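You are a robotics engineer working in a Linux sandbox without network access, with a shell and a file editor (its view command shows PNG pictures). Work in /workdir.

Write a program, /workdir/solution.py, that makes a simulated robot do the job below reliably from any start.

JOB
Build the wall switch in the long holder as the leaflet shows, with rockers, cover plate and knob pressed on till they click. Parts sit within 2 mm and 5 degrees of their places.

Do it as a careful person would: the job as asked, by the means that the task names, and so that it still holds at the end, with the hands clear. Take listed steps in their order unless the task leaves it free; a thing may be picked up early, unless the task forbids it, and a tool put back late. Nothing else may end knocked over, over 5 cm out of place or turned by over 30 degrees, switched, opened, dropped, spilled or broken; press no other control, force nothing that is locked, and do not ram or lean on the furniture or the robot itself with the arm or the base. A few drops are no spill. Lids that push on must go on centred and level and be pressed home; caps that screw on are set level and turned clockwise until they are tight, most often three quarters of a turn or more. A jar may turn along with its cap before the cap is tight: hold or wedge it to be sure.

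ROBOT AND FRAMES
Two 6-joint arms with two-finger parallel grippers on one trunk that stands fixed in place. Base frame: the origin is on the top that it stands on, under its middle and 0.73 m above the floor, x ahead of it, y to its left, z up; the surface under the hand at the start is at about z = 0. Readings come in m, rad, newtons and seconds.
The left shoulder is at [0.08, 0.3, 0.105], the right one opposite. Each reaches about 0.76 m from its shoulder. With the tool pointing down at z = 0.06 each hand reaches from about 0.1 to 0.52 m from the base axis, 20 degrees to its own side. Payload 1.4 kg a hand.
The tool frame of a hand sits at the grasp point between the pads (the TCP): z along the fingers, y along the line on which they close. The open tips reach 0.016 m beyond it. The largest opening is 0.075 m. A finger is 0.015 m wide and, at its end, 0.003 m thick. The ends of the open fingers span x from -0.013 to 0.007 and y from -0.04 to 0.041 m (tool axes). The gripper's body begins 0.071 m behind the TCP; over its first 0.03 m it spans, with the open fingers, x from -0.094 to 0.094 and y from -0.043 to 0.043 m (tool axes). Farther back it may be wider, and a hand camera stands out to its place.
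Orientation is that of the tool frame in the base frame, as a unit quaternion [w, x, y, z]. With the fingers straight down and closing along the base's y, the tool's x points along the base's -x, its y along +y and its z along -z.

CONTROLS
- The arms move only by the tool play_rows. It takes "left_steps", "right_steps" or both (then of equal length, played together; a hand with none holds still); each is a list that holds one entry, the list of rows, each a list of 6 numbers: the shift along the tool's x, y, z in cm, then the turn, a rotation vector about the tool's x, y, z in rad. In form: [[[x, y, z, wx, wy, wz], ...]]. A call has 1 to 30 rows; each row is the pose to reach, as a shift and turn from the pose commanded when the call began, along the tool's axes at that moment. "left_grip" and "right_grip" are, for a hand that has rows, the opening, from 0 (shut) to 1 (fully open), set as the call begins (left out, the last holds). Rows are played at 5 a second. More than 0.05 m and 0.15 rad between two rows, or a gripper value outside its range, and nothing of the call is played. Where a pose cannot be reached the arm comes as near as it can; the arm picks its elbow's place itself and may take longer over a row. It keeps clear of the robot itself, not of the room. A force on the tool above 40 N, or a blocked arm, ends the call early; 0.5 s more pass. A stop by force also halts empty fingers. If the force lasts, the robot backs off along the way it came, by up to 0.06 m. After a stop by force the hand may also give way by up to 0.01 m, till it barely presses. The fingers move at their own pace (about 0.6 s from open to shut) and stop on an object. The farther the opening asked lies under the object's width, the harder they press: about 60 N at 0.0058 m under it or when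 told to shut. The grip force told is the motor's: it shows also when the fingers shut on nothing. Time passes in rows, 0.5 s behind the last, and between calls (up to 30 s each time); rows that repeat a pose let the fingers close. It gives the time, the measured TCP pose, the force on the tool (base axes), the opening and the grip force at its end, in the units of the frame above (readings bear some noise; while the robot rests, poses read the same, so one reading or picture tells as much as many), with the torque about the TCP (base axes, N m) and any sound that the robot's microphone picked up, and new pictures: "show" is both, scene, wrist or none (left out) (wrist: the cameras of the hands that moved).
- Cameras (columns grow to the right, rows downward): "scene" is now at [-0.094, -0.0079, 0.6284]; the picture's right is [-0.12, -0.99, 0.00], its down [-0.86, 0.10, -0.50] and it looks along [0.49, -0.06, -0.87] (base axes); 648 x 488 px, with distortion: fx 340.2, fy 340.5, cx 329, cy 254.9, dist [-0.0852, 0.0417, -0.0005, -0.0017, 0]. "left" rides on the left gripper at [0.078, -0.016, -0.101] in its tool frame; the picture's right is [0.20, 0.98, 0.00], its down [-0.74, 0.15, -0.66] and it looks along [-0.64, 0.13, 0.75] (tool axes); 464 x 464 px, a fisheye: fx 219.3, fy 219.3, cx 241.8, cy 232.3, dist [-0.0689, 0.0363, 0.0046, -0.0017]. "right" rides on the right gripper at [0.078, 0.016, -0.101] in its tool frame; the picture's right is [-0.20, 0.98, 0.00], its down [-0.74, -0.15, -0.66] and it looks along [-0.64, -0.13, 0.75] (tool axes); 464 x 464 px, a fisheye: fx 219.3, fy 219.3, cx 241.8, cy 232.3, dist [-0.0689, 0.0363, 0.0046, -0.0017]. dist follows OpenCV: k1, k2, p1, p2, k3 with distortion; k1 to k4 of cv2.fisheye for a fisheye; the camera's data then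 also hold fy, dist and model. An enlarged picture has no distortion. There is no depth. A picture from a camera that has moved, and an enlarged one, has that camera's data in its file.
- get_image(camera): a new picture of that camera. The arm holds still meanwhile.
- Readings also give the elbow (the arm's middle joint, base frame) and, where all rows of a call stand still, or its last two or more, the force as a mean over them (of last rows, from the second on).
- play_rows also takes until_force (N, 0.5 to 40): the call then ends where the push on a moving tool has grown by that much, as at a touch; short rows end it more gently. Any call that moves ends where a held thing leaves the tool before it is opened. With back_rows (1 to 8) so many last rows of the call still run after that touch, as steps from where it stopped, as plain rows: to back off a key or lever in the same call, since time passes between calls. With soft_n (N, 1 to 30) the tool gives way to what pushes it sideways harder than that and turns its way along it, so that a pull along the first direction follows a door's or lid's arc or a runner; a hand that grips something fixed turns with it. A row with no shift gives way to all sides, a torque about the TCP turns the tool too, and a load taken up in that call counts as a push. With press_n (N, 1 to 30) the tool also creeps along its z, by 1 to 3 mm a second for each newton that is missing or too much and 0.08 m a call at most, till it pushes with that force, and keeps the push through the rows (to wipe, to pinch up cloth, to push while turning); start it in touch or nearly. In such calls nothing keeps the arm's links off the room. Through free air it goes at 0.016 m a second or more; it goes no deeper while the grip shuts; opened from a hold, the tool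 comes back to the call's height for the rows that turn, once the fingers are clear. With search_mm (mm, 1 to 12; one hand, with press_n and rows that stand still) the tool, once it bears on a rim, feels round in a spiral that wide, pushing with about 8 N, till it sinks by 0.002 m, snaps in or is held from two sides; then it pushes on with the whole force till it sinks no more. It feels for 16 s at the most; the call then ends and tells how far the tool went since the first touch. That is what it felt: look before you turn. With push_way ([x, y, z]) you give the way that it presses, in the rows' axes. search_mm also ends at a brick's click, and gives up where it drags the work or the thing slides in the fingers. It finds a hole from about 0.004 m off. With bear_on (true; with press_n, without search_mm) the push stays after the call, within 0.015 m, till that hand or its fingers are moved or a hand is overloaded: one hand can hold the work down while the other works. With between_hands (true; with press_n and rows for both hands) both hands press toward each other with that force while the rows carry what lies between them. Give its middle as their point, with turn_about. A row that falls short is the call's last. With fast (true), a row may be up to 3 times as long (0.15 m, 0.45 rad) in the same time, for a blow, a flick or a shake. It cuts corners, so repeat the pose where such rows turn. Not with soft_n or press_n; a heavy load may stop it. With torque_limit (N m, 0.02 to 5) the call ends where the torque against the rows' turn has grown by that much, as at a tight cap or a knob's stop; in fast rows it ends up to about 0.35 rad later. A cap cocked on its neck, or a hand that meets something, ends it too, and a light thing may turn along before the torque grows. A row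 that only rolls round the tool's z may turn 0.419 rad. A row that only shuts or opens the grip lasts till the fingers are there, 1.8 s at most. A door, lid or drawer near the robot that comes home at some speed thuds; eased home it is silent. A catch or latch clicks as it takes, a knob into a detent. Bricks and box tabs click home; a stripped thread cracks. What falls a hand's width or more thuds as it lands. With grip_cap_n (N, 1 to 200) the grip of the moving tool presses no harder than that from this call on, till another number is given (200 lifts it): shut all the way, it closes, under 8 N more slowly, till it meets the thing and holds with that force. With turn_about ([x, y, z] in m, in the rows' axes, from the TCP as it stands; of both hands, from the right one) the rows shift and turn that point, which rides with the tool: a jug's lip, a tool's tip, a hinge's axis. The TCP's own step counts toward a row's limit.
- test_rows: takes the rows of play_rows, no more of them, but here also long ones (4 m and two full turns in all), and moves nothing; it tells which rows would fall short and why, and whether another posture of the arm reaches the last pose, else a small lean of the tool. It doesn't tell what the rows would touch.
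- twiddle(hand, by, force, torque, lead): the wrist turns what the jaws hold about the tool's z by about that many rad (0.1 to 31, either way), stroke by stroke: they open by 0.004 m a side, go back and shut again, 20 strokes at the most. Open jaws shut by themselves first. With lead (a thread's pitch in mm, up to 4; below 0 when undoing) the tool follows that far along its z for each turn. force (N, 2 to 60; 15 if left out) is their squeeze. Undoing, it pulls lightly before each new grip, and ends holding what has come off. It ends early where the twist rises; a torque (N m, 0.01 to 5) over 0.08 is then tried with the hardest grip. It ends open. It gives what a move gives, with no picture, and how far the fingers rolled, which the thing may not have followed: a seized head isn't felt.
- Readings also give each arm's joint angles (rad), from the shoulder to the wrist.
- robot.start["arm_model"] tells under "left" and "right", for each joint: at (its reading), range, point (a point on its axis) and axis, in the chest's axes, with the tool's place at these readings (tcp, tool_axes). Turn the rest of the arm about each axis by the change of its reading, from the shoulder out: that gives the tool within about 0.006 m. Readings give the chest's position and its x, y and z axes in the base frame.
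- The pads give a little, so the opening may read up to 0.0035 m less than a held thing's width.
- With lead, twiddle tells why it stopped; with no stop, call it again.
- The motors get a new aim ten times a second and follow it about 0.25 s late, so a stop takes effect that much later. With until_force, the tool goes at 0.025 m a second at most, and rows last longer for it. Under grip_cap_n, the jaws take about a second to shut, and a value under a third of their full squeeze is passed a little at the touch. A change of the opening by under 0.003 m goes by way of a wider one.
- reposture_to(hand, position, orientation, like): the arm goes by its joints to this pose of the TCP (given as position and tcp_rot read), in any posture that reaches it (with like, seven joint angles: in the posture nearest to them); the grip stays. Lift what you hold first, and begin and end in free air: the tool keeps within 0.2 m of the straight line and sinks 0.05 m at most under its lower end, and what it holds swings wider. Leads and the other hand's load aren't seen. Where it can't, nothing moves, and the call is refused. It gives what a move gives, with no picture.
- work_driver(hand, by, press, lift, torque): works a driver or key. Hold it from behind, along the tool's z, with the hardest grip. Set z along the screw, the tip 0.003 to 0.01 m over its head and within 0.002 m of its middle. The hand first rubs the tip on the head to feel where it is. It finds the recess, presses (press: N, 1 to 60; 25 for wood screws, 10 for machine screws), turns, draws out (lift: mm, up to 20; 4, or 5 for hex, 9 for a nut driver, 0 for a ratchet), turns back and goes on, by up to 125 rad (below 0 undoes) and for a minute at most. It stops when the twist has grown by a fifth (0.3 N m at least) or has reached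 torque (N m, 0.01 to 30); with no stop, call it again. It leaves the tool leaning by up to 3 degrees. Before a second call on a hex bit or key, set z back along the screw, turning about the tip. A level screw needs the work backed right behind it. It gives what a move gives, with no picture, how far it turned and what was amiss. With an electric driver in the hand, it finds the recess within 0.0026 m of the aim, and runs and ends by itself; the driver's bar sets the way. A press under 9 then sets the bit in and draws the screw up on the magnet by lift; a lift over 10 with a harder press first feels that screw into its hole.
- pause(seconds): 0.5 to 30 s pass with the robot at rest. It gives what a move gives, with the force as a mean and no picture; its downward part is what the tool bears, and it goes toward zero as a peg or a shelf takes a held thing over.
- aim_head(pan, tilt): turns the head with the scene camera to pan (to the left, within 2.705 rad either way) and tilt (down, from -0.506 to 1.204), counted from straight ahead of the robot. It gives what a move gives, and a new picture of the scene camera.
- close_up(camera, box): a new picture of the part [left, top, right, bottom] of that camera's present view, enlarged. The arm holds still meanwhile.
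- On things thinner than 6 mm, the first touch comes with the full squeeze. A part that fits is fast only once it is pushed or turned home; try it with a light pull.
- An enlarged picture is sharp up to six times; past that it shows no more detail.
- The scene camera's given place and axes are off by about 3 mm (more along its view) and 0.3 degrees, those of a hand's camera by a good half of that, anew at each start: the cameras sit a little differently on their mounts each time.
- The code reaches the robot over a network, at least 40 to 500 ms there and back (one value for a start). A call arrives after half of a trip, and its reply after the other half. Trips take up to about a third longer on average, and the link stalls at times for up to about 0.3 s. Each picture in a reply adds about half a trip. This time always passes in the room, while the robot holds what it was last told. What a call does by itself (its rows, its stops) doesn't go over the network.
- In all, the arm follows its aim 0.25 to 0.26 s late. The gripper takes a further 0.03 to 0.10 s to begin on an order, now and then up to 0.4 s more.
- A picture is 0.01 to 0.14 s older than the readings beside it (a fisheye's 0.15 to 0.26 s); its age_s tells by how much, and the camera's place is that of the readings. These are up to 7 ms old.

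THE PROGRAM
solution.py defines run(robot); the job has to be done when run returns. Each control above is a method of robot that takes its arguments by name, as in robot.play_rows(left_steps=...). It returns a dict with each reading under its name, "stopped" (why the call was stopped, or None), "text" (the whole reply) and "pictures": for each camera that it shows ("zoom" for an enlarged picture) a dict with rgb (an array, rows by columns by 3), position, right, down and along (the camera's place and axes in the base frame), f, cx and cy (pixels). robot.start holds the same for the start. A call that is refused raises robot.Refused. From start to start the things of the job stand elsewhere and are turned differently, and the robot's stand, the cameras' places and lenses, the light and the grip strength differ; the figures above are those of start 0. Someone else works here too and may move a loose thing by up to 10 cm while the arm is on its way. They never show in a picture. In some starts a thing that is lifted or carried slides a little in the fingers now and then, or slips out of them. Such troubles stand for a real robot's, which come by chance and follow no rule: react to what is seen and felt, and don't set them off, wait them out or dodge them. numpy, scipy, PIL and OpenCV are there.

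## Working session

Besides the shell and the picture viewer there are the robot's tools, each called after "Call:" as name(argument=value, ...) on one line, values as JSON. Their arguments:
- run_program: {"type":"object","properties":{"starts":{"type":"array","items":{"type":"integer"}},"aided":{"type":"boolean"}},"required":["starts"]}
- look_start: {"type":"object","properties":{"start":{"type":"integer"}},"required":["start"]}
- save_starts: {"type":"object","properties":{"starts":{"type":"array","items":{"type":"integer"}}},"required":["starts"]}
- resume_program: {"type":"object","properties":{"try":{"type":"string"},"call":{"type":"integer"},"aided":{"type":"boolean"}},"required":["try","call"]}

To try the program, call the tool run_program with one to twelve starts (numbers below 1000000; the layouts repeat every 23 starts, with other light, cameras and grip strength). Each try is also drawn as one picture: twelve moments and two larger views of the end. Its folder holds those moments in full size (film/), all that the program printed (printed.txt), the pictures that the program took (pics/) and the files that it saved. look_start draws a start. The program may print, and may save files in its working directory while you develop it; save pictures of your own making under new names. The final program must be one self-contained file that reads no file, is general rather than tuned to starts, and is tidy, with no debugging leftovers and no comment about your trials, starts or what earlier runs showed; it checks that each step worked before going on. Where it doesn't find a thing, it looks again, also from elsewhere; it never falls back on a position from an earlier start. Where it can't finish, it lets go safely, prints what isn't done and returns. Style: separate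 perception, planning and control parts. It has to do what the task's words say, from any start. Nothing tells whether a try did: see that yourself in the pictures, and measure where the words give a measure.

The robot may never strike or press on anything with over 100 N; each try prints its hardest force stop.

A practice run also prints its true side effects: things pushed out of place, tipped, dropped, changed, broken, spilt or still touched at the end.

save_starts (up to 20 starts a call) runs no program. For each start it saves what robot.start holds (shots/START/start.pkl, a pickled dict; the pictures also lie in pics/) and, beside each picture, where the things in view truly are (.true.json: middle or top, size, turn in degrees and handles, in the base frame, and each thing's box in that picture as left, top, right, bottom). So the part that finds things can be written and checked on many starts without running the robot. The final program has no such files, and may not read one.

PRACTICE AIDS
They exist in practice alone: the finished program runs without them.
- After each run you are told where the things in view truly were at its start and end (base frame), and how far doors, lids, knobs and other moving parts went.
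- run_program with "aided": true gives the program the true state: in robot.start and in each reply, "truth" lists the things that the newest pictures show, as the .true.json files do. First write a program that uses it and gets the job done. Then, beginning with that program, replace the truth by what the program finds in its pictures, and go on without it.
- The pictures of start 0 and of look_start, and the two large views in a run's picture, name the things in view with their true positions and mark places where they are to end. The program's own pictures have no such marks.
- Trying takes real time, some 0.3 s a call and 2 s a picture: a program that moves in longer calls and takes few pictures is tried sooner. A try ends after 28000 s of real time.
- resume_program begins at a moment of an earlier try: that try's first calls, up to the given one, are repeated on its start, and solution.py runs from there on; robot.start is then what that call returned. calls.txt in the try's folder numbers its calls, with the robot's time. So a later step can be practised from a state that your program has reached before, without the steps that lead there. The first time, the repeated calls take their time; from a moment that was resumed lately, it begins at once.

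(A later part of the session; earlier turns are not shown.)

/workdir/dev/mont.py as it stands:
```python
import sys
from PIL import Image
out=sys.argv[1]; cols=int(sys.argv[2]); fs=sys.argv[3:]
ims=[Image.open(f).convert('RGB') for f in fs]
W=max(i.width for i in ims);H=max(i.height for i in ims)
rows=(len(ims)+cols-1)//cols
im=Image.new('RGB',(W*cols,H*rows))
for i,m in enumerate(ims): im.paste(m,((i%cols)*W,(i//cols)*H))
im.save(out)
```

View /workdir/dev/m.png

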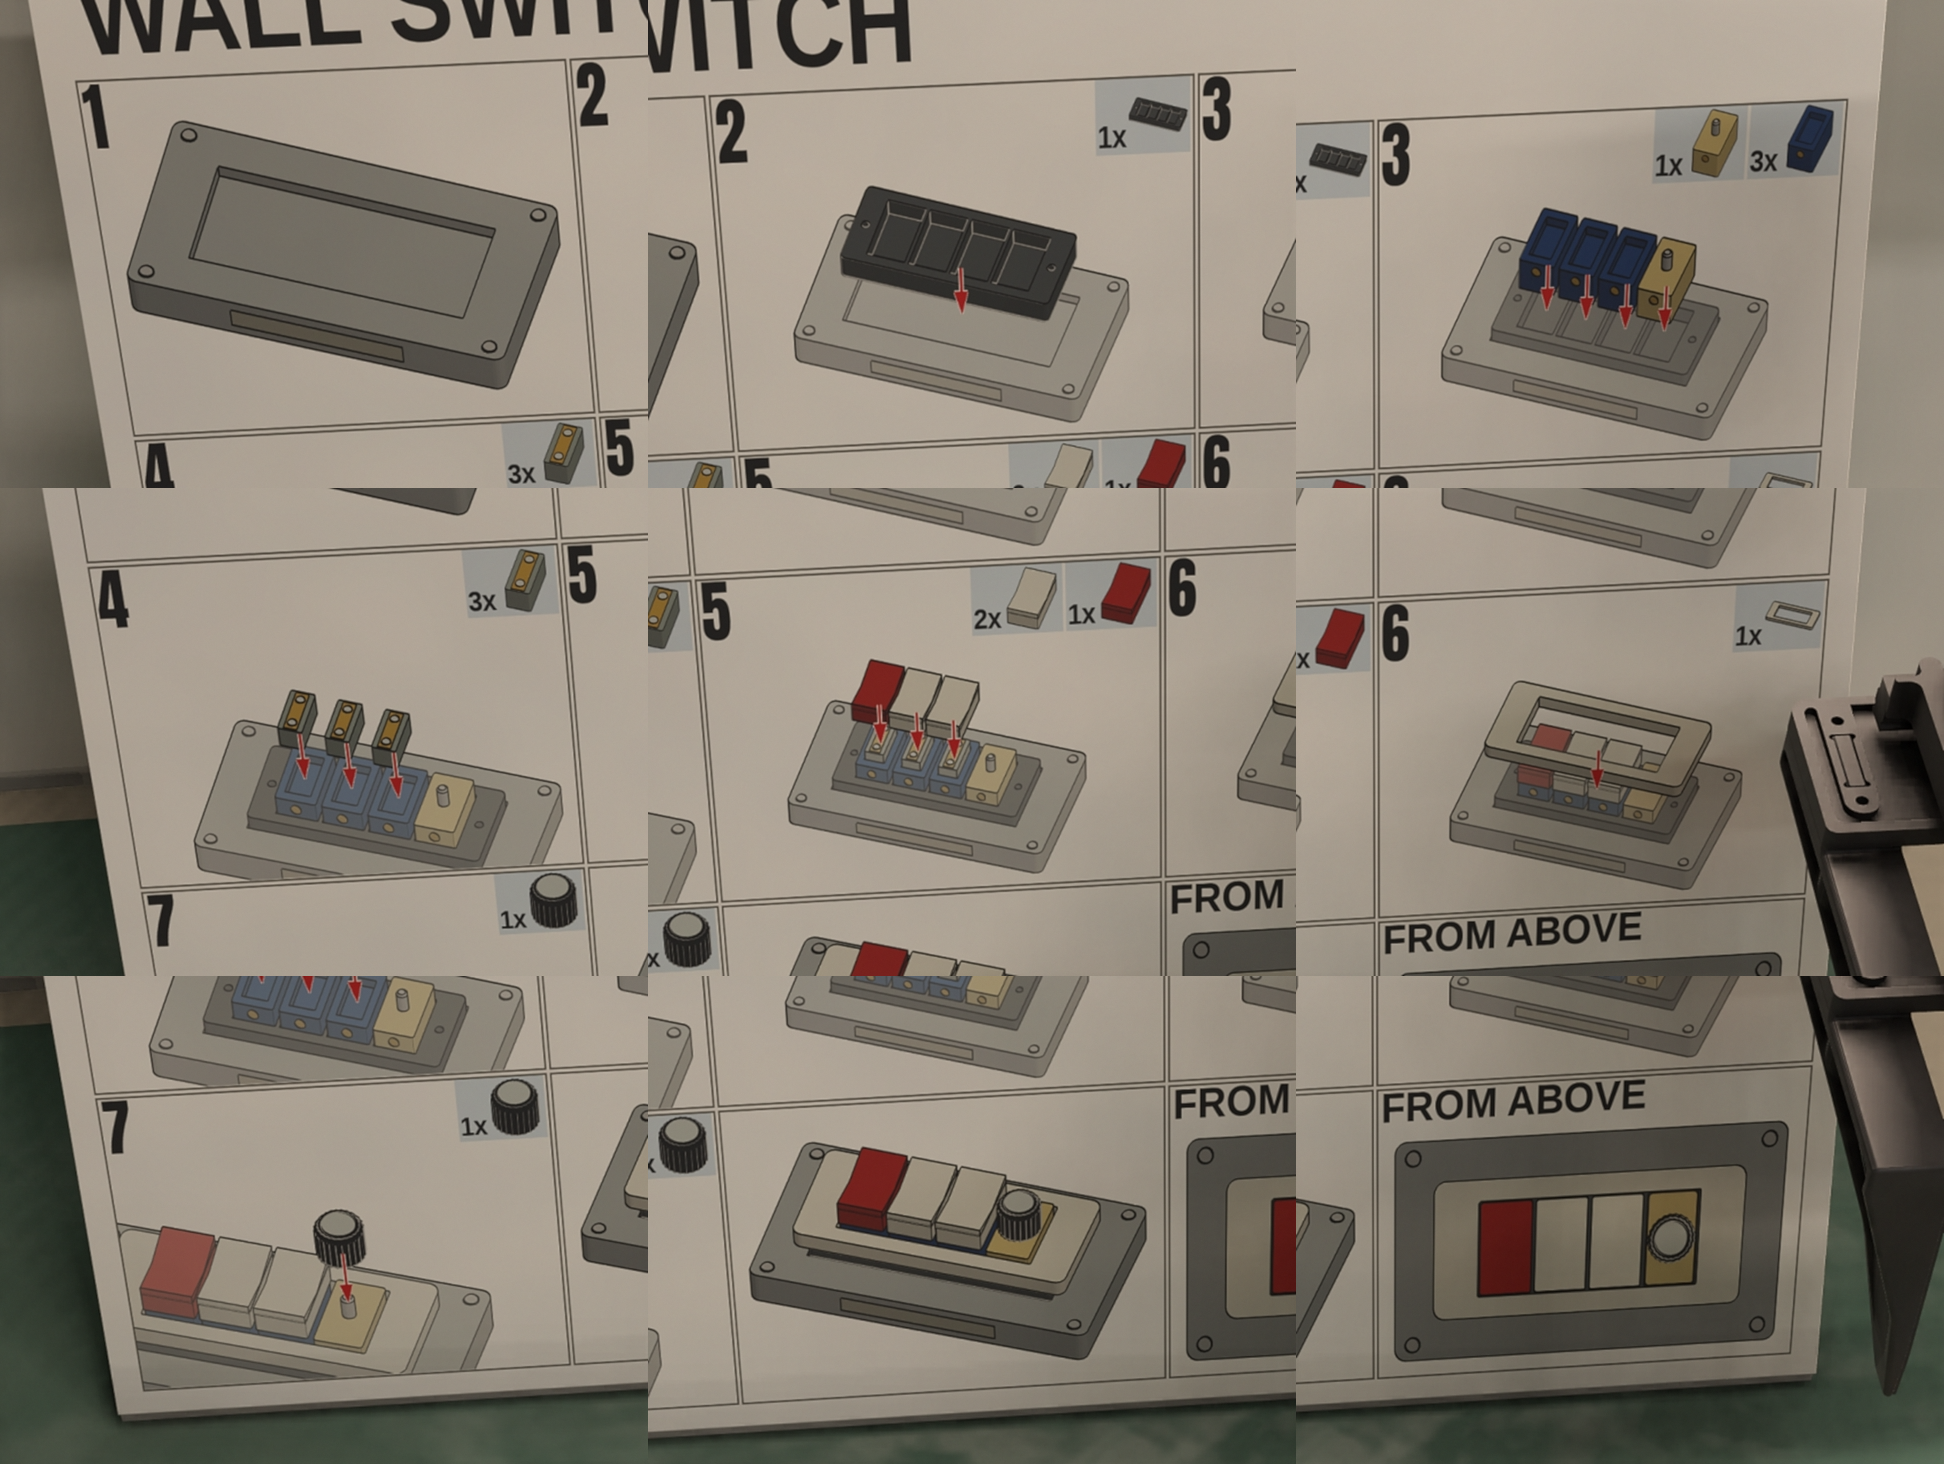

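View /workdir/dev/m2.png

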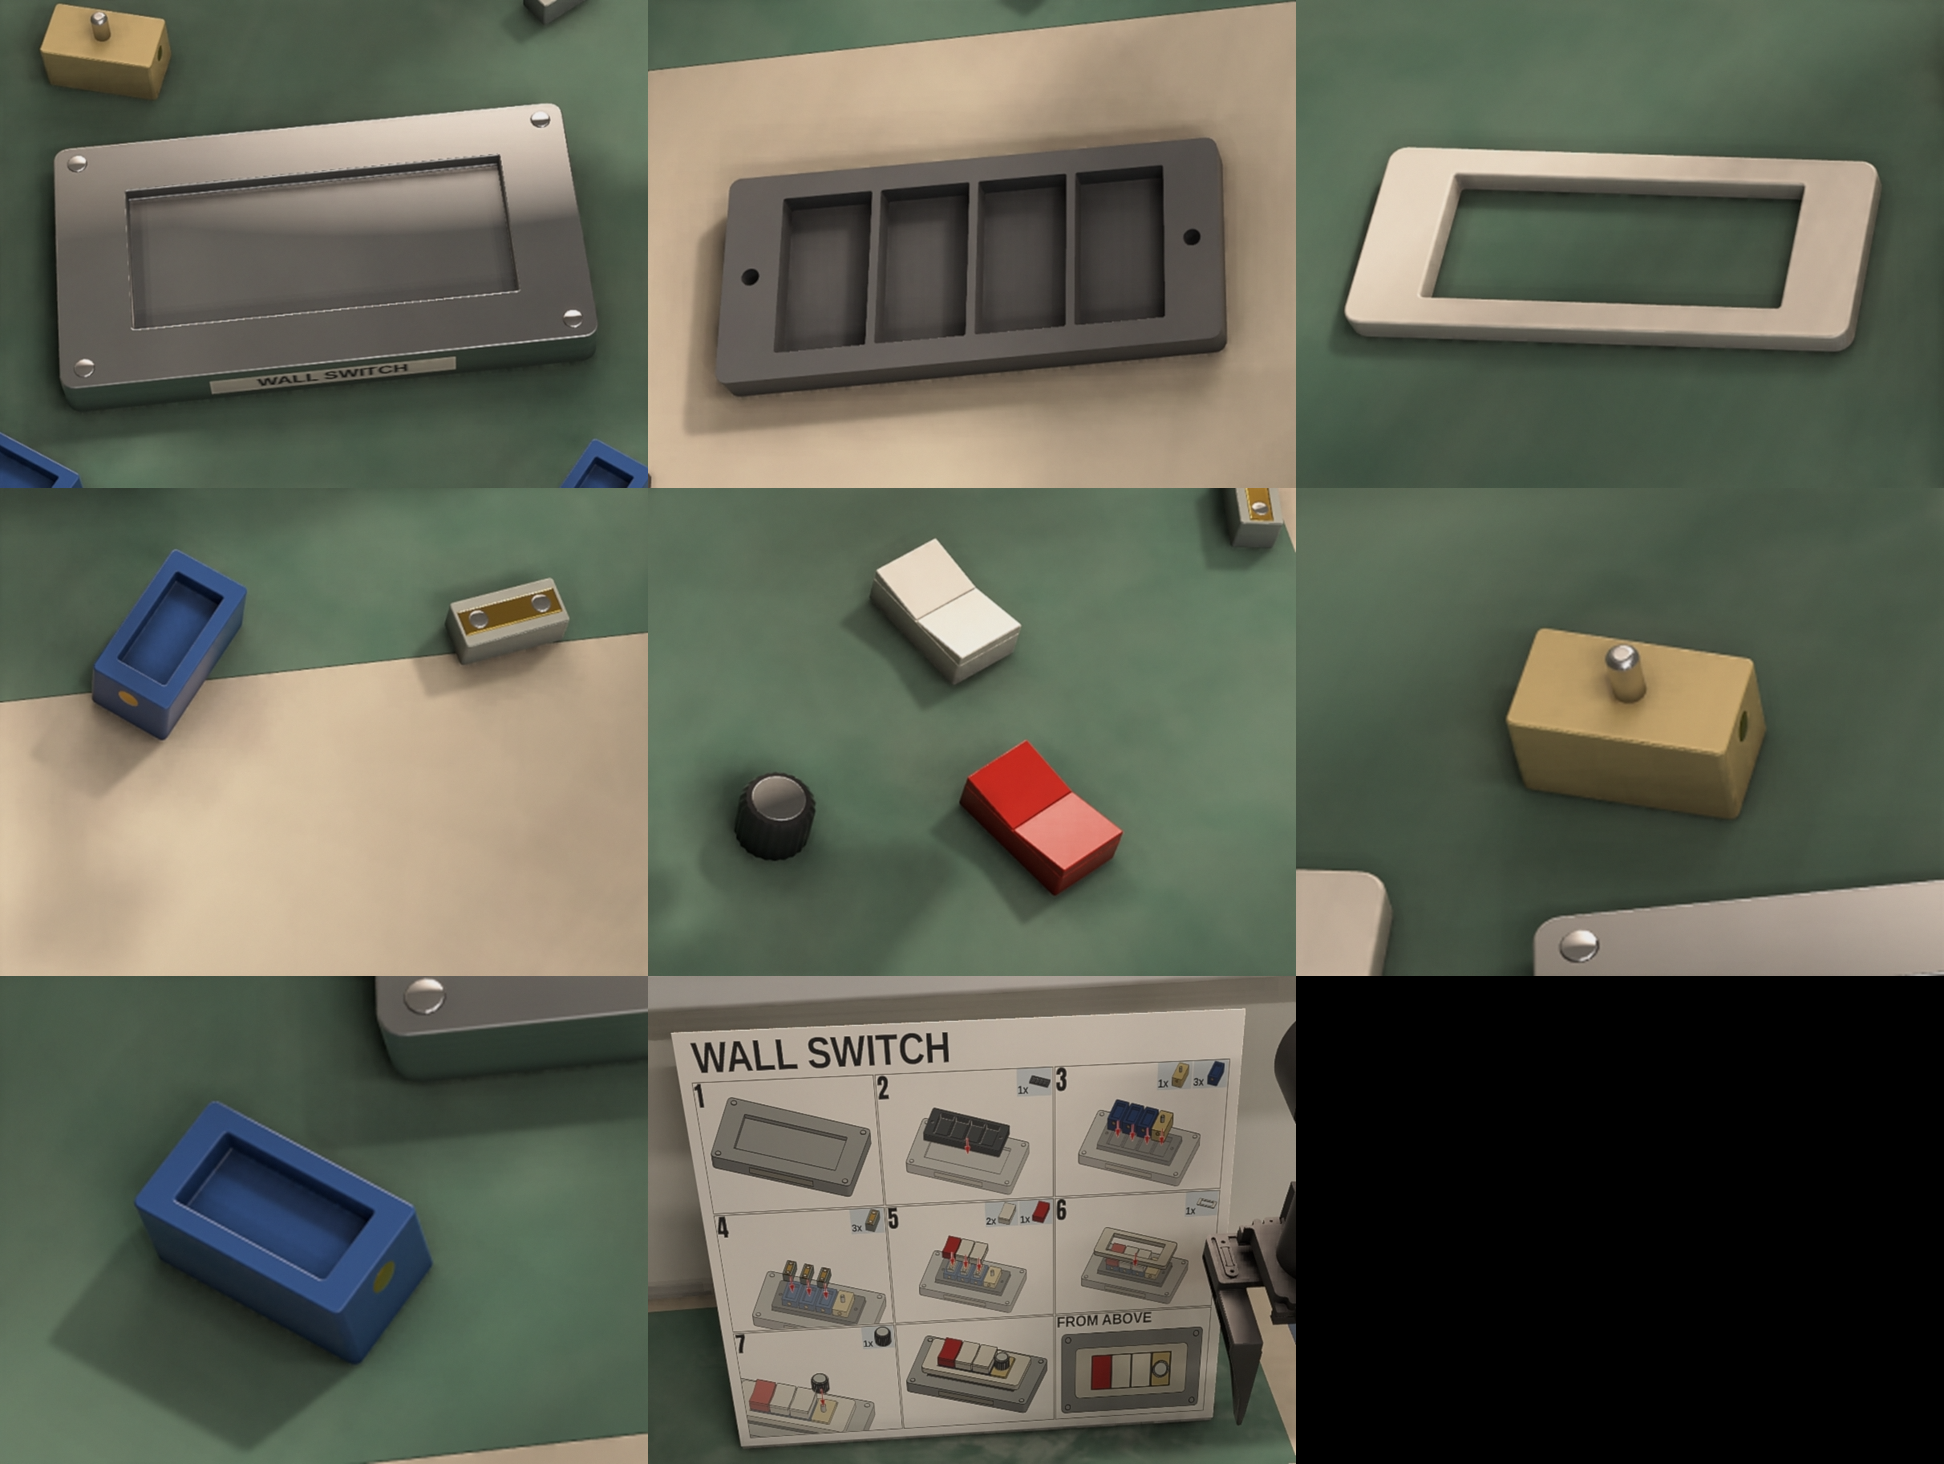

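```bash
cd /workdir; python3 - <<'EOF'
import json,pickle,glob,numpy as np
ab={'switch frame':'F','switch body':'B','contact slider':'S','dimmer module':'D','red rocker':'R','white rocker':'W','cover plate':'C','dimmer knob':'K'}
for s in range(23):
    st=pickle.load(open(f'shots/{s}/start.pkl','rb'))
    th={}
    oth=set()
    for f in glob.glob(f'shots/{s}/pics/*.true.json'):
        for t in json.load(open(f))['things']:
            if t['name'] in ab: th[(t['name'],tuple(t['centre']))]=t
            else: oth.add(t['name'])
    print(s,len(th),'cam',st['pictures']['scene']['position'],st['head pan, tilt'],'L',st['left_position'],'R',st['right_position'],'tilts',set(t['tilt'] for t in th.values()),'z0',set(t['foot_top_z'][0] for t in th.values()))
    print('    ',' '.join(f"{ab[t['name']]}({t['centre'][0]*100:.0f},{t['centre'][1]*100:.0f})" for k,t in sorted(th.items())))
print(oth)
EOF
```

```text
0 13 cam [-0.094  -0.0079  0.6284] [-0.12, 1.049] L [0.3982, 0.2973, 0.1344] R [0.398, -0.2972, 0.1313] tilts {0} z0 {0.0}
     S(20,-17) S(42,-10) S(43,-34) C(36,18) K(33,-18) D(41,6) R(32,-25) B(15,-26) B(21,-8) B(24,10) F(13,12) W(21,-34) W(40,-24)
1 13 cam [-0.0985  0.013   0.6249] [0.208, 1.103] L [0.399, 0.2974, 0.1257] R [0.3998, -0.2976, 0.1309] tilts {0} z0 {0.0}
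     S(20,1) S(29,-10) S(31,-26) C(35,31) K(24,-9) D(48,-24) R(22,7) B(14,6) B(33,-3) B(40,-17) F(18,23) W(20,-20) W(45,1)
2 13 cam [-0.0965 -0.0108  0.6264] [-0.169, 1.08] L [0.308, 0.2972, 0.1811] R [0.3997, -0.2977, 0.1308] tilts {0} z0 {0.0}
     S(17,-28) S(40,-4) S(49,-13) C(18,5) K(16,-22) D(54,-18) R(41,-12) B(30,-48) B(32,-28) B(47,-48) F(10,-11) W(45,-28) W(61,-28)
3 13 cam [-0.0961  0.0012  0.6258] [0.019, 1.089] L [0.3992, 0.2973, 0.1229] R [0.3986, -0.2977, 0.1311] tilts {0} z0 {0.0}
     S(21,-16) S(29,-18) S(35,-14) C(36,19) K(24,-20) D(42,-11) R(9,-10) B(16,-22) B(22,-1) B(44,-33) F(16,20) W(18,10) W(42,5)
4 13 cam [-0.0968  0.0017  0.6252] [0.026, 1.1] L [0.3988, 0.2974, 0.1335] R [0.4, -0.2975, 0.131] tilts {0} z0 {0.0}
     S(35,-10) S(41,-24) S(41,-4) C(38,27) K(46,-27) D(14,-2) R(20,6) B(4,-17) B(26,17) B(27,-10) F(14,18) W(45,6) W(47,-32)
5 13 cam [-0.0853  0.0255  0.6441] [0.328, 0.834] L [0.3987, 0.2974, 0.1319] R [0.3982, -0.2973, 0.1312] tilts {0} z0 {0.0}
     S(15,27) S(38,6) S(42,17) C(43,46) K(21,-11) D(43,-14) R(37,-20) B(14,16) B(23,0) B(33,-10) F(22,46) W(30,6) W(44,3)
6 13 cam [-0.1     0.0155  0.621 ] [0.253, 1.131] L [0.3986, 0.2969, 0.132] R [0.3994, -0.2979, 0.131] tilts {0} z0 {0.0}
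     S(21,-12) S(36,24) S(43,3) C(41,42) K(24,-27) D(42,-11) R(28,-10) B(7,-10) B(26,-20) B(34,-12) F(21,24) W(20,10) W(42,21)
7 13 cam [-0.0917  0.0012  0.6303] [0.017, 1.021] L [0.3984, 0.2971, 0.13] R [0.3993, -0.2975, 0.1308] tilts {0} z0 {0.0}
     S(26,-29) S(35,-21) S(43,-2) C(40,19) K(8,1) D(48,-36) R(31,-32) B(18,4) B(24,-2) B(28,-22) F(24,19) W(41,-33) W(46,5)
8 13 cam [-0.1011 -0.0237  0.6254] [-0.38, 1.094] L [0.3988, 0.2971, 0.1276] R [0.3996, -0.2982, 0.1304] tilts {0} z0 {0.0}
     S(21,-38) S(22,-11) S(41,-16) C(14,16) K(40,-27) D(25,-24) R(37,3) B(18,2) B(18,-51) B(32,-28) F(11,-7) W(41,-4) W(48,-28)
9 13 cam [-0.0976  0.0101  0.6253] [0.161, 1.098] L [0.3983, 0.2975, 0.1315] R [0.399, -0.2973, 0.1306] tilts {0} z0 {0.0}
     S(19,-10) S(39,-8) S(43,-25) C(17,18) K(26,-9) D(19,-3) R(45,17) B(10,-6) B(17,-17) B(44,3) F(29,34) W(21,6) W(39,14)
10 13 cam [-0.0909 -0.0173  0.6336] [-0.246, 0.974] L [0.3991, 0.2973, 0.1249] R [0.3983, -0.2977, 0.131] tilts {0} z0 {0.0}
     S(10,-16) S(23,-23) S(36,1) C(23,19) K(41,-39) D(7,-44) R(31,-40) B(20,-8) B(20,-17) B(41,-20) F(18,3) W(28,-28) W(55,-42)
11 13 cam [-0.0984 -0.0203  0.6268] [-0.319, 1.073] L [0.3987, 0.2976, 0.1319] R [0.3987, -0.298, 0.1309] tilts {0} z0 {0.0}
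     S(23,-38) S(36,-24) S(42,0) C(43,10) K(35,-45) D(48,-43) R(20,-2) B(10,-7) B(34,-38) B(46,-18) F(18,14) W(11,-16) W(18,-26)
12 13 cam [-0.1071 -0.0311  0.6236] [-0.532, 1.124] L [0.3008, 0.2415, 0.2952] R [0.3983, -0.2974, 0.1309] tilts {0} z0 {0.0}
     S(13,-7) S(29,-49) S(43,-20) C(19,1) K(25,-29) D(14,-25) R(35,-17) B(35,-26) B(38,-32) B(60,-21) F(1,-19) W(34,-44) W(50,-26)
13 13 cam [-0.0954  0.0176  0.6288] [0.267, 1.044] L [0.3979, 0.2976, 0.1323] R [0.399, -0.2984, 0.1311] tilts {0} z0 {0.0}
     S(22,-11) S(23,14) S(30,-18) C(39,34) K(41,11) D(13,-12) R(32,-27) B(21,8) B(22,-2) B(41,-28) F(24,36) W(21,-25) W(36,22)
14 13 cam [-0.0879  0.0064  0.6349] [0.089, 0.955] L [0.3985, 0.2975, 0.1322] R [0.3998, -0.2977, 0.1309] tilts {0} z0 {0.0}
     S(17,6) S(22,1) S(44,-25) C(38,15) K(18,2) D(33,-21) R(44,-8) B(18,-5) B(19,17) B(29,-14) F(26,20) W(35,-29) W(37,-15)
15 13 cam [-0.0954  0.0308  0.634 ] [0.445, 0.969] L [0.3976, 0.2974, 0.1319] R [0.3983, -0.2975, 0.1308] tilts {0} z0 {0.0}
     S(17,-7) S(20,32) S(25,5) C(36,41) K(29,-12) D(45,-10) R(35,0) B(14,-13) B(19,13) B(43,25) F(19,40) W(36,7) W(43,10)
16 13 cam [-0.0944  0.0119  0.6286] [0.18, 1.047] L [0.3971, 0.2972, 0.1329] R [0.3969, -0.2974, 0.1314] tilts {0} z0 {0.0}
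     S(28,35) S(28,6) S(33,6) C(29,52) K(42,5) D(22,-12) R(10,9) B(10,-3) B(14,22) B(38,-18) F(20,38) W(18,15) W(27,-19)
17 13 cam [-0.0975  0.0155  0.6264] [0.243, 1.08] L [0.3984, 0.2971, 0.1314] R [0.3996, -0.2973, 0.1305] tilts {0} z0 {0.0}
     S(37,1) S(41,-21) S(42,5) C(20,20) K(36,-12) D(40,12) R(23,-4) B(17,-8) B(30,-15) B(43,-15) F(30,34) W(19,-14) W(43,-4)
18 13 cam [-0.0941  0.0022  0.6279] [0.033, 1.058] L [0.3988, 0.2972, 0.1324] R [0.3973, -0.2977, 0.1312] tilts {0} z0 {0.0}
     S(11,-4) S(37,-36) S(40,-20) C(37,30) K(24,9) D(47,-38) R(40,-9) B(18,12) B(21,-32) B(32,-19) F(22,24) W(23,-24) W(36,-29)
19 13 cam [-0.1032  0.0232  0.6235] [0.389, 1.126] L [0.3983, 0.2978, 0.1288] R [0.3998, -0.2974, 0.1305] tilts {0} z0 {0.0}
     S(10,-1) S(22,14) S(33,-18) C(36,50) K(23,-9) D(11,4) R(21,29) B(45,13) B(45,25) B(57,-10) F(20,48) W(33,2) W(40,23)
20 13 cam [-0.0944  0.0037  0.6276] [0.056, 1.061] L [0.4003, 0.2972, 0.1148] R [0.3989, -0.2976, 0.1312] tilts {0} z0 {0.0}
     S(35,-22) S(41,18) S(43,3) C(35,30) K(18,-0) D(25,-6) R(15,-21) B(20,-17) B(35,-5) B(43,-20) F(16,8) W(12,-1) W(42,13)
21 12 cam [-0.1019 -0.0154  0.6206] [-0.26, 1.152] L [0.3991, 0.2969, 0.1326] R [0.3972, -0.2975, 0.1315] tilts {0} z0 {0.0}
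     S(16,-4) S(41,-33) C(37,18) K(20,-14) D(30,-37) R(32,-25) B(18,-44) B(21,-1) B(45,-45) F(9,9) W(16,-22) W(24,-21)
22 13 cam [-0.0975  0.0287  0.6308] [0.431, 1.014] L [0.3969, 0.2976, 0.1323] R [0.3982, -0.2977, 0.1313] tilts {0} z0 {0.0}
     S(20,1) S(32,1) S(35,-9) C(38,42) K(10,-12) D(17,14) R(29,-20) B(11,6) B(20,8) B(53,-8) F(23,34) W(28,-9) W(44,2)
{'contact deck'}
```

Call:
look_start(start=2)

```text
clock: 0.0
left_position: [0.308, 0.2972, 0.1811]
left_tcp_rot: [0.249, -0.001, 0.969, -0.004]
left_wrist_force: [0.4, -0.6, 0.7]
left_ft_torque: [-0.04, 0.01, 0.01]
left_grip_width: 0.0751
left_gripper_force: 0.0
left_joint angles: [0.007, -0.365, 0.0, 1.93, 1.072, 1.567, 0.009]
left_elbow: [-0.0118, 0.2988, 0.3538]
right_position: [0.3997, -0.2977, 0.1308]
right_tcp_rot: [0.003, 0.002, 1.0, 0.002]
right_wrist_force: [-0.1, 0.3, -0.1]
right_ft_torque: [-0.04, 0.0, 0.01]
right_grip_width: 0.0754
right_gripper_force: 0.0
right_joint angles: [0.003, 0.435, 0.0, 1.269, 1.431, 1.566, 0.007]
right_elbow: [0.1922, -0.3014, 0.3449]
chest position: [0.0001, -0.0001, 0.1051]
chest axes: [[1.0, 0.0, 0.0], [0.0, 1.0, 0.0], [0.0, 0.0, 1.0]]
head pan, tilt: [-0.169, 1.08]
pictures: runs/004_start2/pics/000_scene.png, runs/004_start2/pics/000_right.png, runs/004_start2/pics/000_left.png
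```

View /workdir/runs/004_start2/pics/000_scene.png

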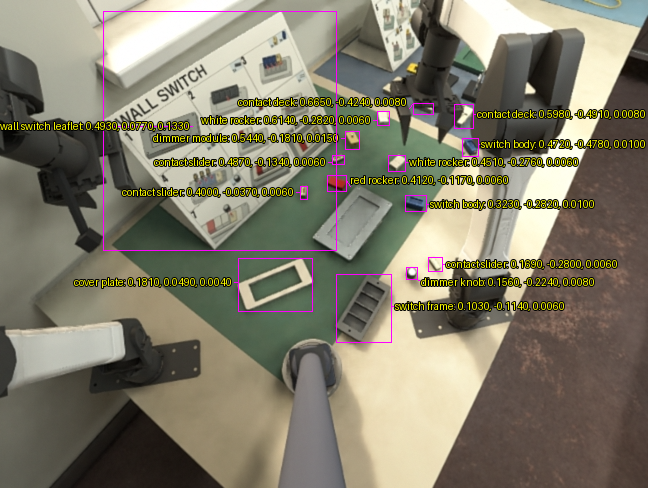

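```bash
cd /workdir; python3 dev/mont.py dev/m.png 3 $(for i in 8 10 11 12 15 16 19 21 22; do echo shots/$i/pics/000_scene.png; done)
```

```text
(no output)
```

View /workdir/dev/m.png

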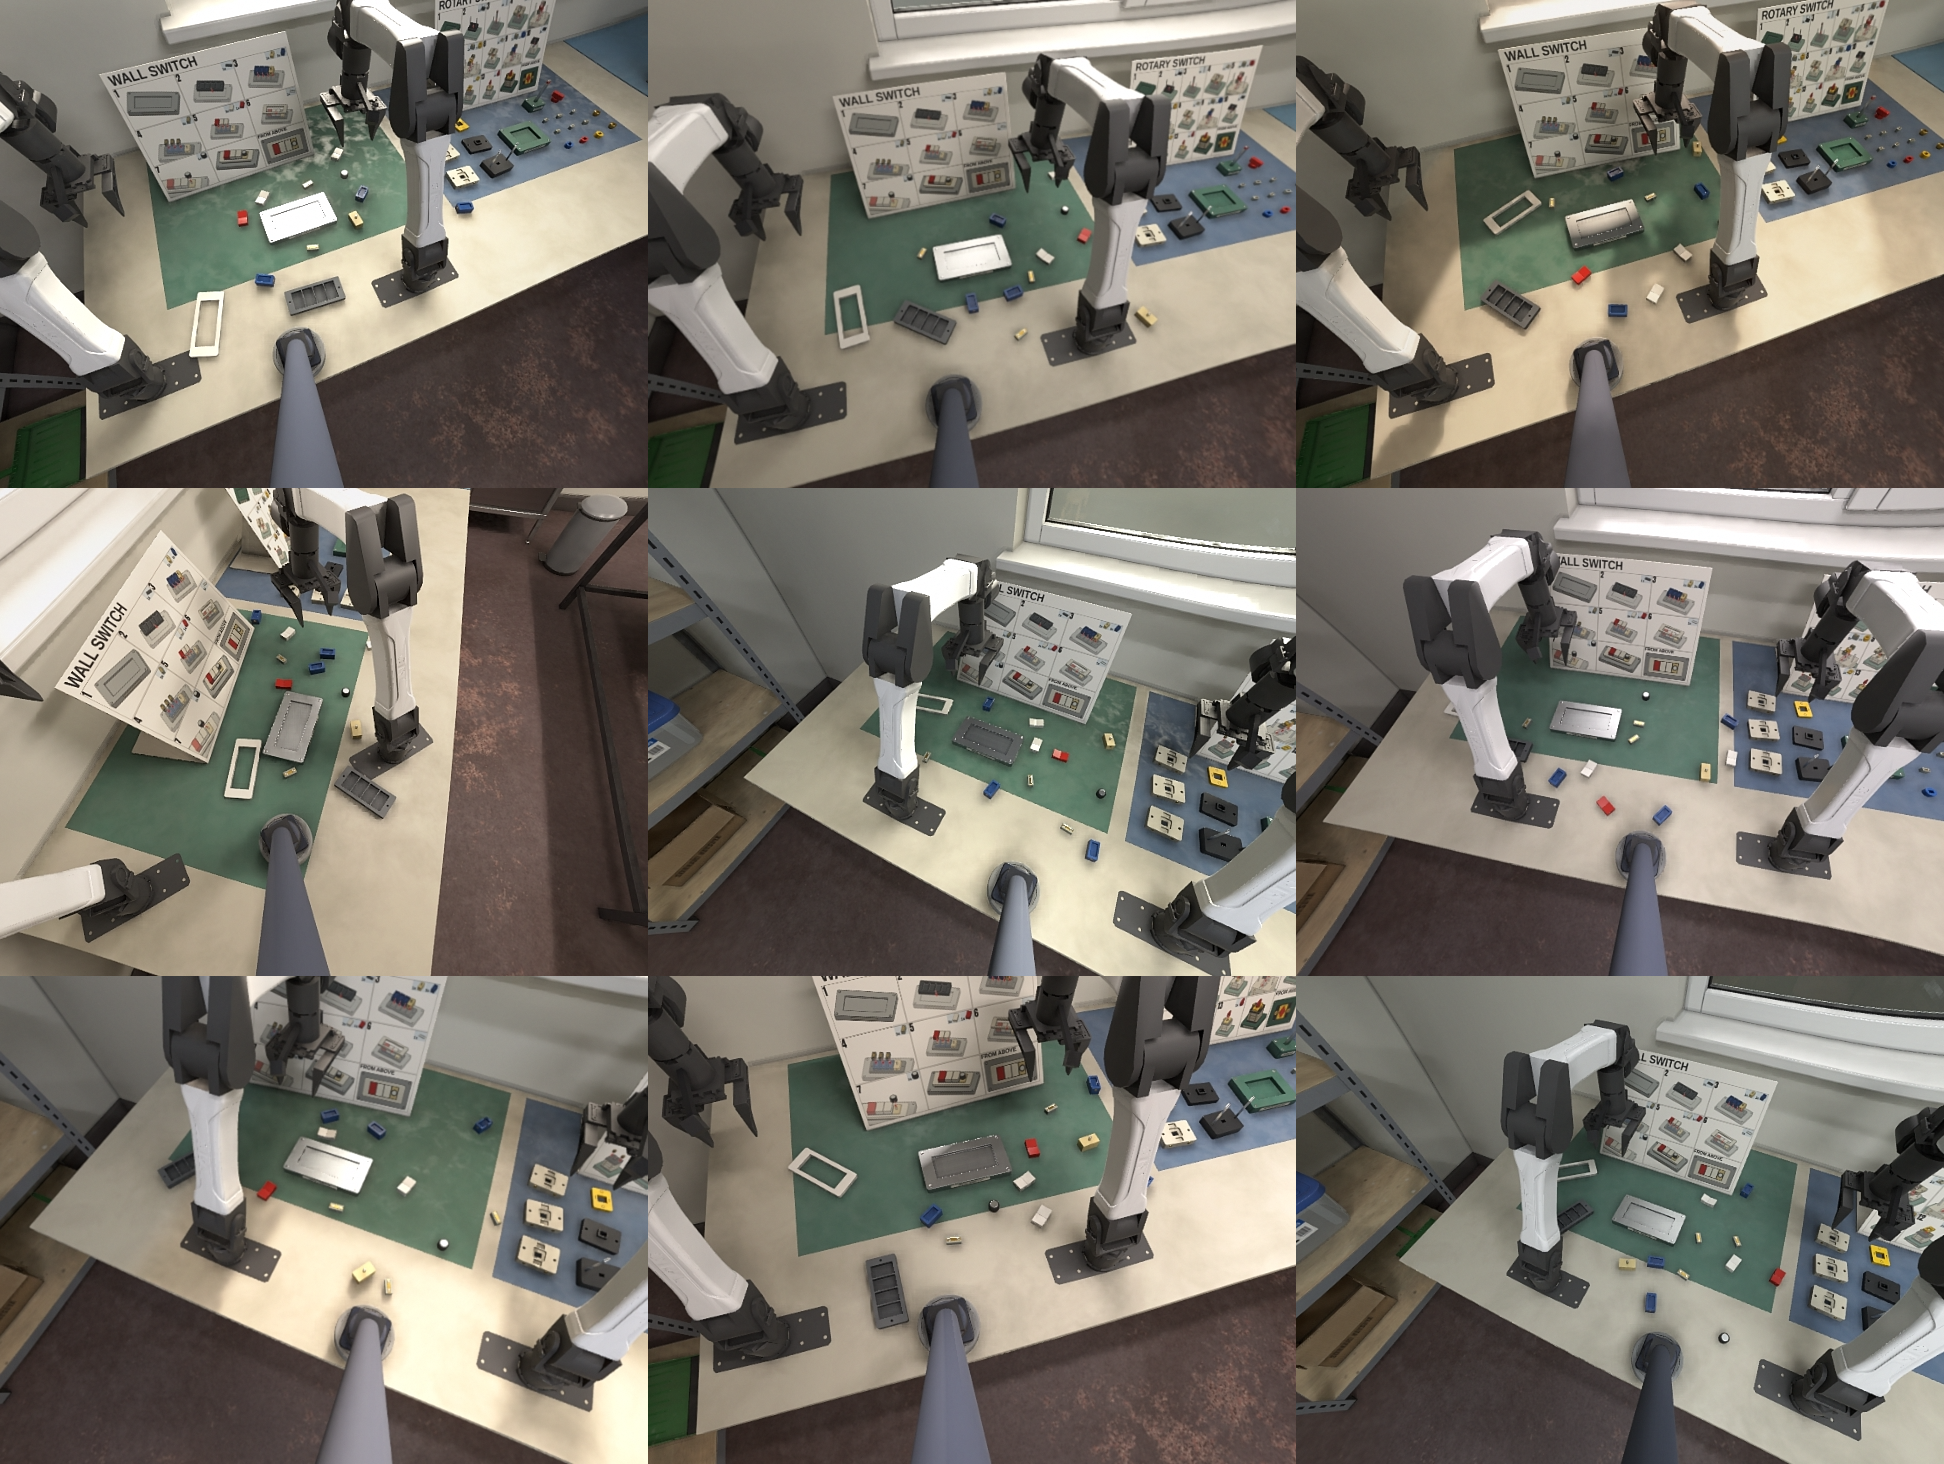

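```bash
cd /workdir; cat > solution.py <<'EOF'
import numpy as np, pickle, time, os
from scipy.spatial.transform import Rotation as Rot
np.set_printoptions(precision=4, suppress=True, linewidth=200)
def pose(r, h):
    w,x,y,z = r[h+"_tcp_rot"]
    return np.array(r[h+"_position"]), Rot.from_quat([x,y,z,w]).as_matrix()
def run(robot):
    print(os.getcwd(), os.cpu_count(), [m for m in dir(robot) if not m.startswith('_')])
    r = robot.start
    t0=time.time()
    def play(rows, tag="", **kw):
        nonlocal r
        p0,R0 = pose(r,"right")
        q0=np.array(r["right_joint angles"])
        r = robot.play_rows(right_steps=[[list(map(float,x)) for x in rows]], **kw)
        p,R = pose(r,"right")
        print(tag, np.array(rows[-1]), "moved mm", R0.T@(p-p0)*1000, "rot deg", np.degrees(Rot.from_matrix(R0.T@R).as_rotvec()).round(2), "dq", np.array(r["right_joint angles"])-q0, "F", r["right_wrist_force"], r["clock"], r["stopped"], round(time.time()-t0,1))
    play([[0]*6])
    print(r["text"]); print({k:v for k,v in r.items() if k not in("text","pictures")})
    play([[2.5*i/1,2*i,0.5*i,0,0,0] for i in range(1,5)])
    play([[0]*6]*3)
    for ax in range(3):
        for sgn in (1,-1):
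            for k in range(8):
                v=[0]*6; v[ax]=0.1*sgn
                play([v])
    for k in range(6):
        play([[0,0,0,0,0,0.01]])
    for k in range(6):
        play([[0,0,0,0.01,0,0]])
    for k in range(6):
        play([[0,0,0,-0.01,0,0]])
    t=robot.test_rows(right_steps=[[[0,0,-20,0,0,0],[-40,0,0,0,0,0],[22,-8,5,0,0,0]]])
    print(t)
    r=robot.reposture_to(hand="right", position=[0.3,-0.1,0.1], orientation=[0,0.7071,-0.7071,0])
    print(r["text"])
    r=robot.get_image(camera="scene"); print(r["text"], time.time()-t0)
    r=robot.get_image(camera="right"); print(r["text"], time.time()-t0)
    print({k:v for k,v in r["pictures"]["right"].items() if k!="rgb"})
    for box in ([130,110,370,290],[60,60,420,330],[170,160,330,280]):
        r=robot.close_up(camera="right", box=box); print(r["text"], time.time()-t0)
        print({k:v for k,v in r["pictures"]["zoom"].items() if k!="rgb"}, r["pictures"]["zoom"]["rgb"].shape)
    r=robot.close_up(camera="scene", box=[260,90,420,210]); print(r["text"], time.time()-t0)
EOF
```

```text
(no output)
```

Call:
run_program(starts=[0])

```text
start 0: the program ran to its end; ended at 73 s after 77 calls; force stops 0; side effects: none; picture: runs/005_start0/film.png
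truly, at the start (base frame, m): switch frame middle [0.132, 0.119, 0.006], turned -91.0 degrees; switch body middle [0.206, -0.08, 0.01], turned -129.0 degrees; contact slider middle [0.205, -0.167, 0.006], turned 99.0 degrees; switch body middle [0.237, 0.099, 0.01], turned 144.0 degrees; contact slider middle [0.431, -0.345, 0.006], turned 171.0 degrees; switch body middle [0.148, -0.259, 0.01], turned -5.0 degrees; contact slider middle [0.422, -0.102, 0.006], turned -59.0 degrees; dimmer module middle [0.408, 0.064, 0.015], turned 163.0 degrees; red rocker middle [0.323, -0.252, 0.006], turned 119.0 degrees; white rocker middle [0.399, -0.242, 0.006], turned 116.0 degrees; white rocker middle [0.211, -0.345, 0.006], turned 20.0 degrees; cover plate middle [0.363, 0.182, 0.004], turned 81.0 degrees; dimmer knob middle [0.332, -0.178, 0.008], turned 77.0 degrees; contact deck middle [0.37, -0.47, 0.008], turned -85.0 degrees; contact deck middle [0.465, -0.47, 0.008], turned -96.0 degrees; contact deck middle [0.275, -0.47, 0.008], turned -93.0 degrees
truly, at the end (base frame, m): switch frame middle [0.132, 0.119, 0.006], turned -91.0 degrees; switch body middle [0.206, -0.08, 0.01], turned -129.0 degrees; contact slider middle [0.205, -0.167, 0.006], turned 99.0 degrees; switch body middle [0.237, 0.099, 0.01], turned 144.0 degrees; contact slider middle [0.431, -0.345, 0.006], turned 171.0 degrees; switch body middle [0.148, -0.259, 0.01], turned -5.0 degrees; contact slider middle [0.422, -0.102, 0.006], turned -59.0 degrees; dimmer module middle [0.408, 0.064, 0.015], turned 163.0 degrees; red rocker middle [0.323, -0.252, 0.006], turned 119.0 degrees; white rocker middle [0.399, -0.242, 0.006], turned 116.0 degrees; white rocker middle [0.211, -0.345,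 0.006], turned 20.0 degrees; cover plate middle [0.363, 0.182, 0.004], turned 81.0 degrees; dimmer knob middle [0.332, -0.178, 0.008], turned 77.0 degrees; wall switch leaflet middle [0.615, -0.084, 0.133], turned -92.0 degrees; contact deck middle [0.465, -0.47, 0.008], turned -96.0 degrees
ight hand would fall short: row 1, 2, 3 (row 1: joint 4 at its end (1 is at the shoulder); short by 0.134 m and 0.0 rad; no clear posture reaches the last pose from here)', 'right hand would fall short': 'row 1, 2, 3 (row 1: joint 4 at its end (1 is at the shoulder); short by 0.134 m and 0.0 rad; no clear posture reaches the last pose from here)', 'pictures': {}}
clock: 70.2
left_position: [0.3982, 0.2973, 0.1346]
left_tcp_rot: [0.002, -0.003, 1.0, -0.003]
left_wrist_force: [0.6, 0.2, 0.2]
left_ft_torque: [-0.02, -0.01, 0.0]
left_grip_width: 0.0749
left_gripper_force: 0.1
left_joint angles: [0.005, 0.435, 0.0, 1.255, 1.449, 1.566, 0.009]
left_elbow: [0.1914, 0.2984, 0.3439]
right_position: [0.2995, -0.1009, 0.1002]
right_tcp_rot: [0.0, -0.704, 0.71, -0.001]
right_wrist_force: [-1.2, -1.9, -1.1]
right_ft_torque: [-0.03, -0.03, -0.02]
right_grip_width: 0.0752
right_gripper_force: 0.1
right_joint angles: [0.792, 0.269, 0.0, 1.618, 1.255, 1.574, -0.77]
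right_elbow: [0.1246, -0.2348, 0.3614]
chest position: [0.0, -0.0002, 0.105]
chest axes: [[1.0, 0.0, 0.0], [0.0, 1.0, 0.0], [0.0, 0.0, 1.0]]
head pan, tilt: [-0.12, 1.049]
taken 74.32783102989197
taken 75.5322482585907
{'position': array([ 0.2812, -0.177 ,  0.2015]), 'right': array([-0.9779,  0.2091, -0.0013]), 'down': array([0.1573, 0.7397, 0.6544]), 'along': array([ 0.1378,  0.6396, -0.7562]), 'f': 219.3, 'cx': 241.8, 'cy': 232.3, 'fy': 219.3, 'dist': array([-0.0689,  0.0363,  0.0046, -0.0017]), 'model': 'fisheye', 'age_s': 0.2}
1.45 times; it has an f, cx and cy of its own 77.26577425003052
{'position': array([ 0.2812, -0.177 ,  0.2015]), 'right': array([-0.9779,  0.2091, -0.0013]), 'down': array([0.1572, 0.7396, 0.6544]), 'along': array([ 0.1378,  0.6397, -0.7562]), 'f': 318.3, 'cx': 211.0, 'cy': 302.2, 'age_s': 0.222} (464, 464, 3)
0.49 times; it has an f, cx and cy of its own 78.35725545883179
{'position': array([ 0.2812, -0.177 ,  0.2015]), 'right': array([-0.9779,  0.2091, -0.0014]), 'down': array([0.1572, 0.7396, 0.6544]), 'along': array([ 0.1379,  0.6397, -0.7562]), 'f': 108.2, 'cx': 231.8, 'cy': 231.8, 'age_s': 0.197} (464, 464, 3)
2.61 times; it has an f, cx and cy of its own 79.28086757659912
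{'position': array([ 0.2812, -0.177 ,  0.2015]), 'right': array([-0.9779,  0.2091, -0.0014]), 'down': array([0.1572, 0.7396, 0.6545]), 'along': array([ 0.1379,  0.6397, -0.7561]), 'f': 572.6, 'cx': 205.3, 'cy': 269.9, 'age_s': 0.205} (464, 464, 3)
3.94 times; it has an f, cx and cy of its own 80.47265839576721
```

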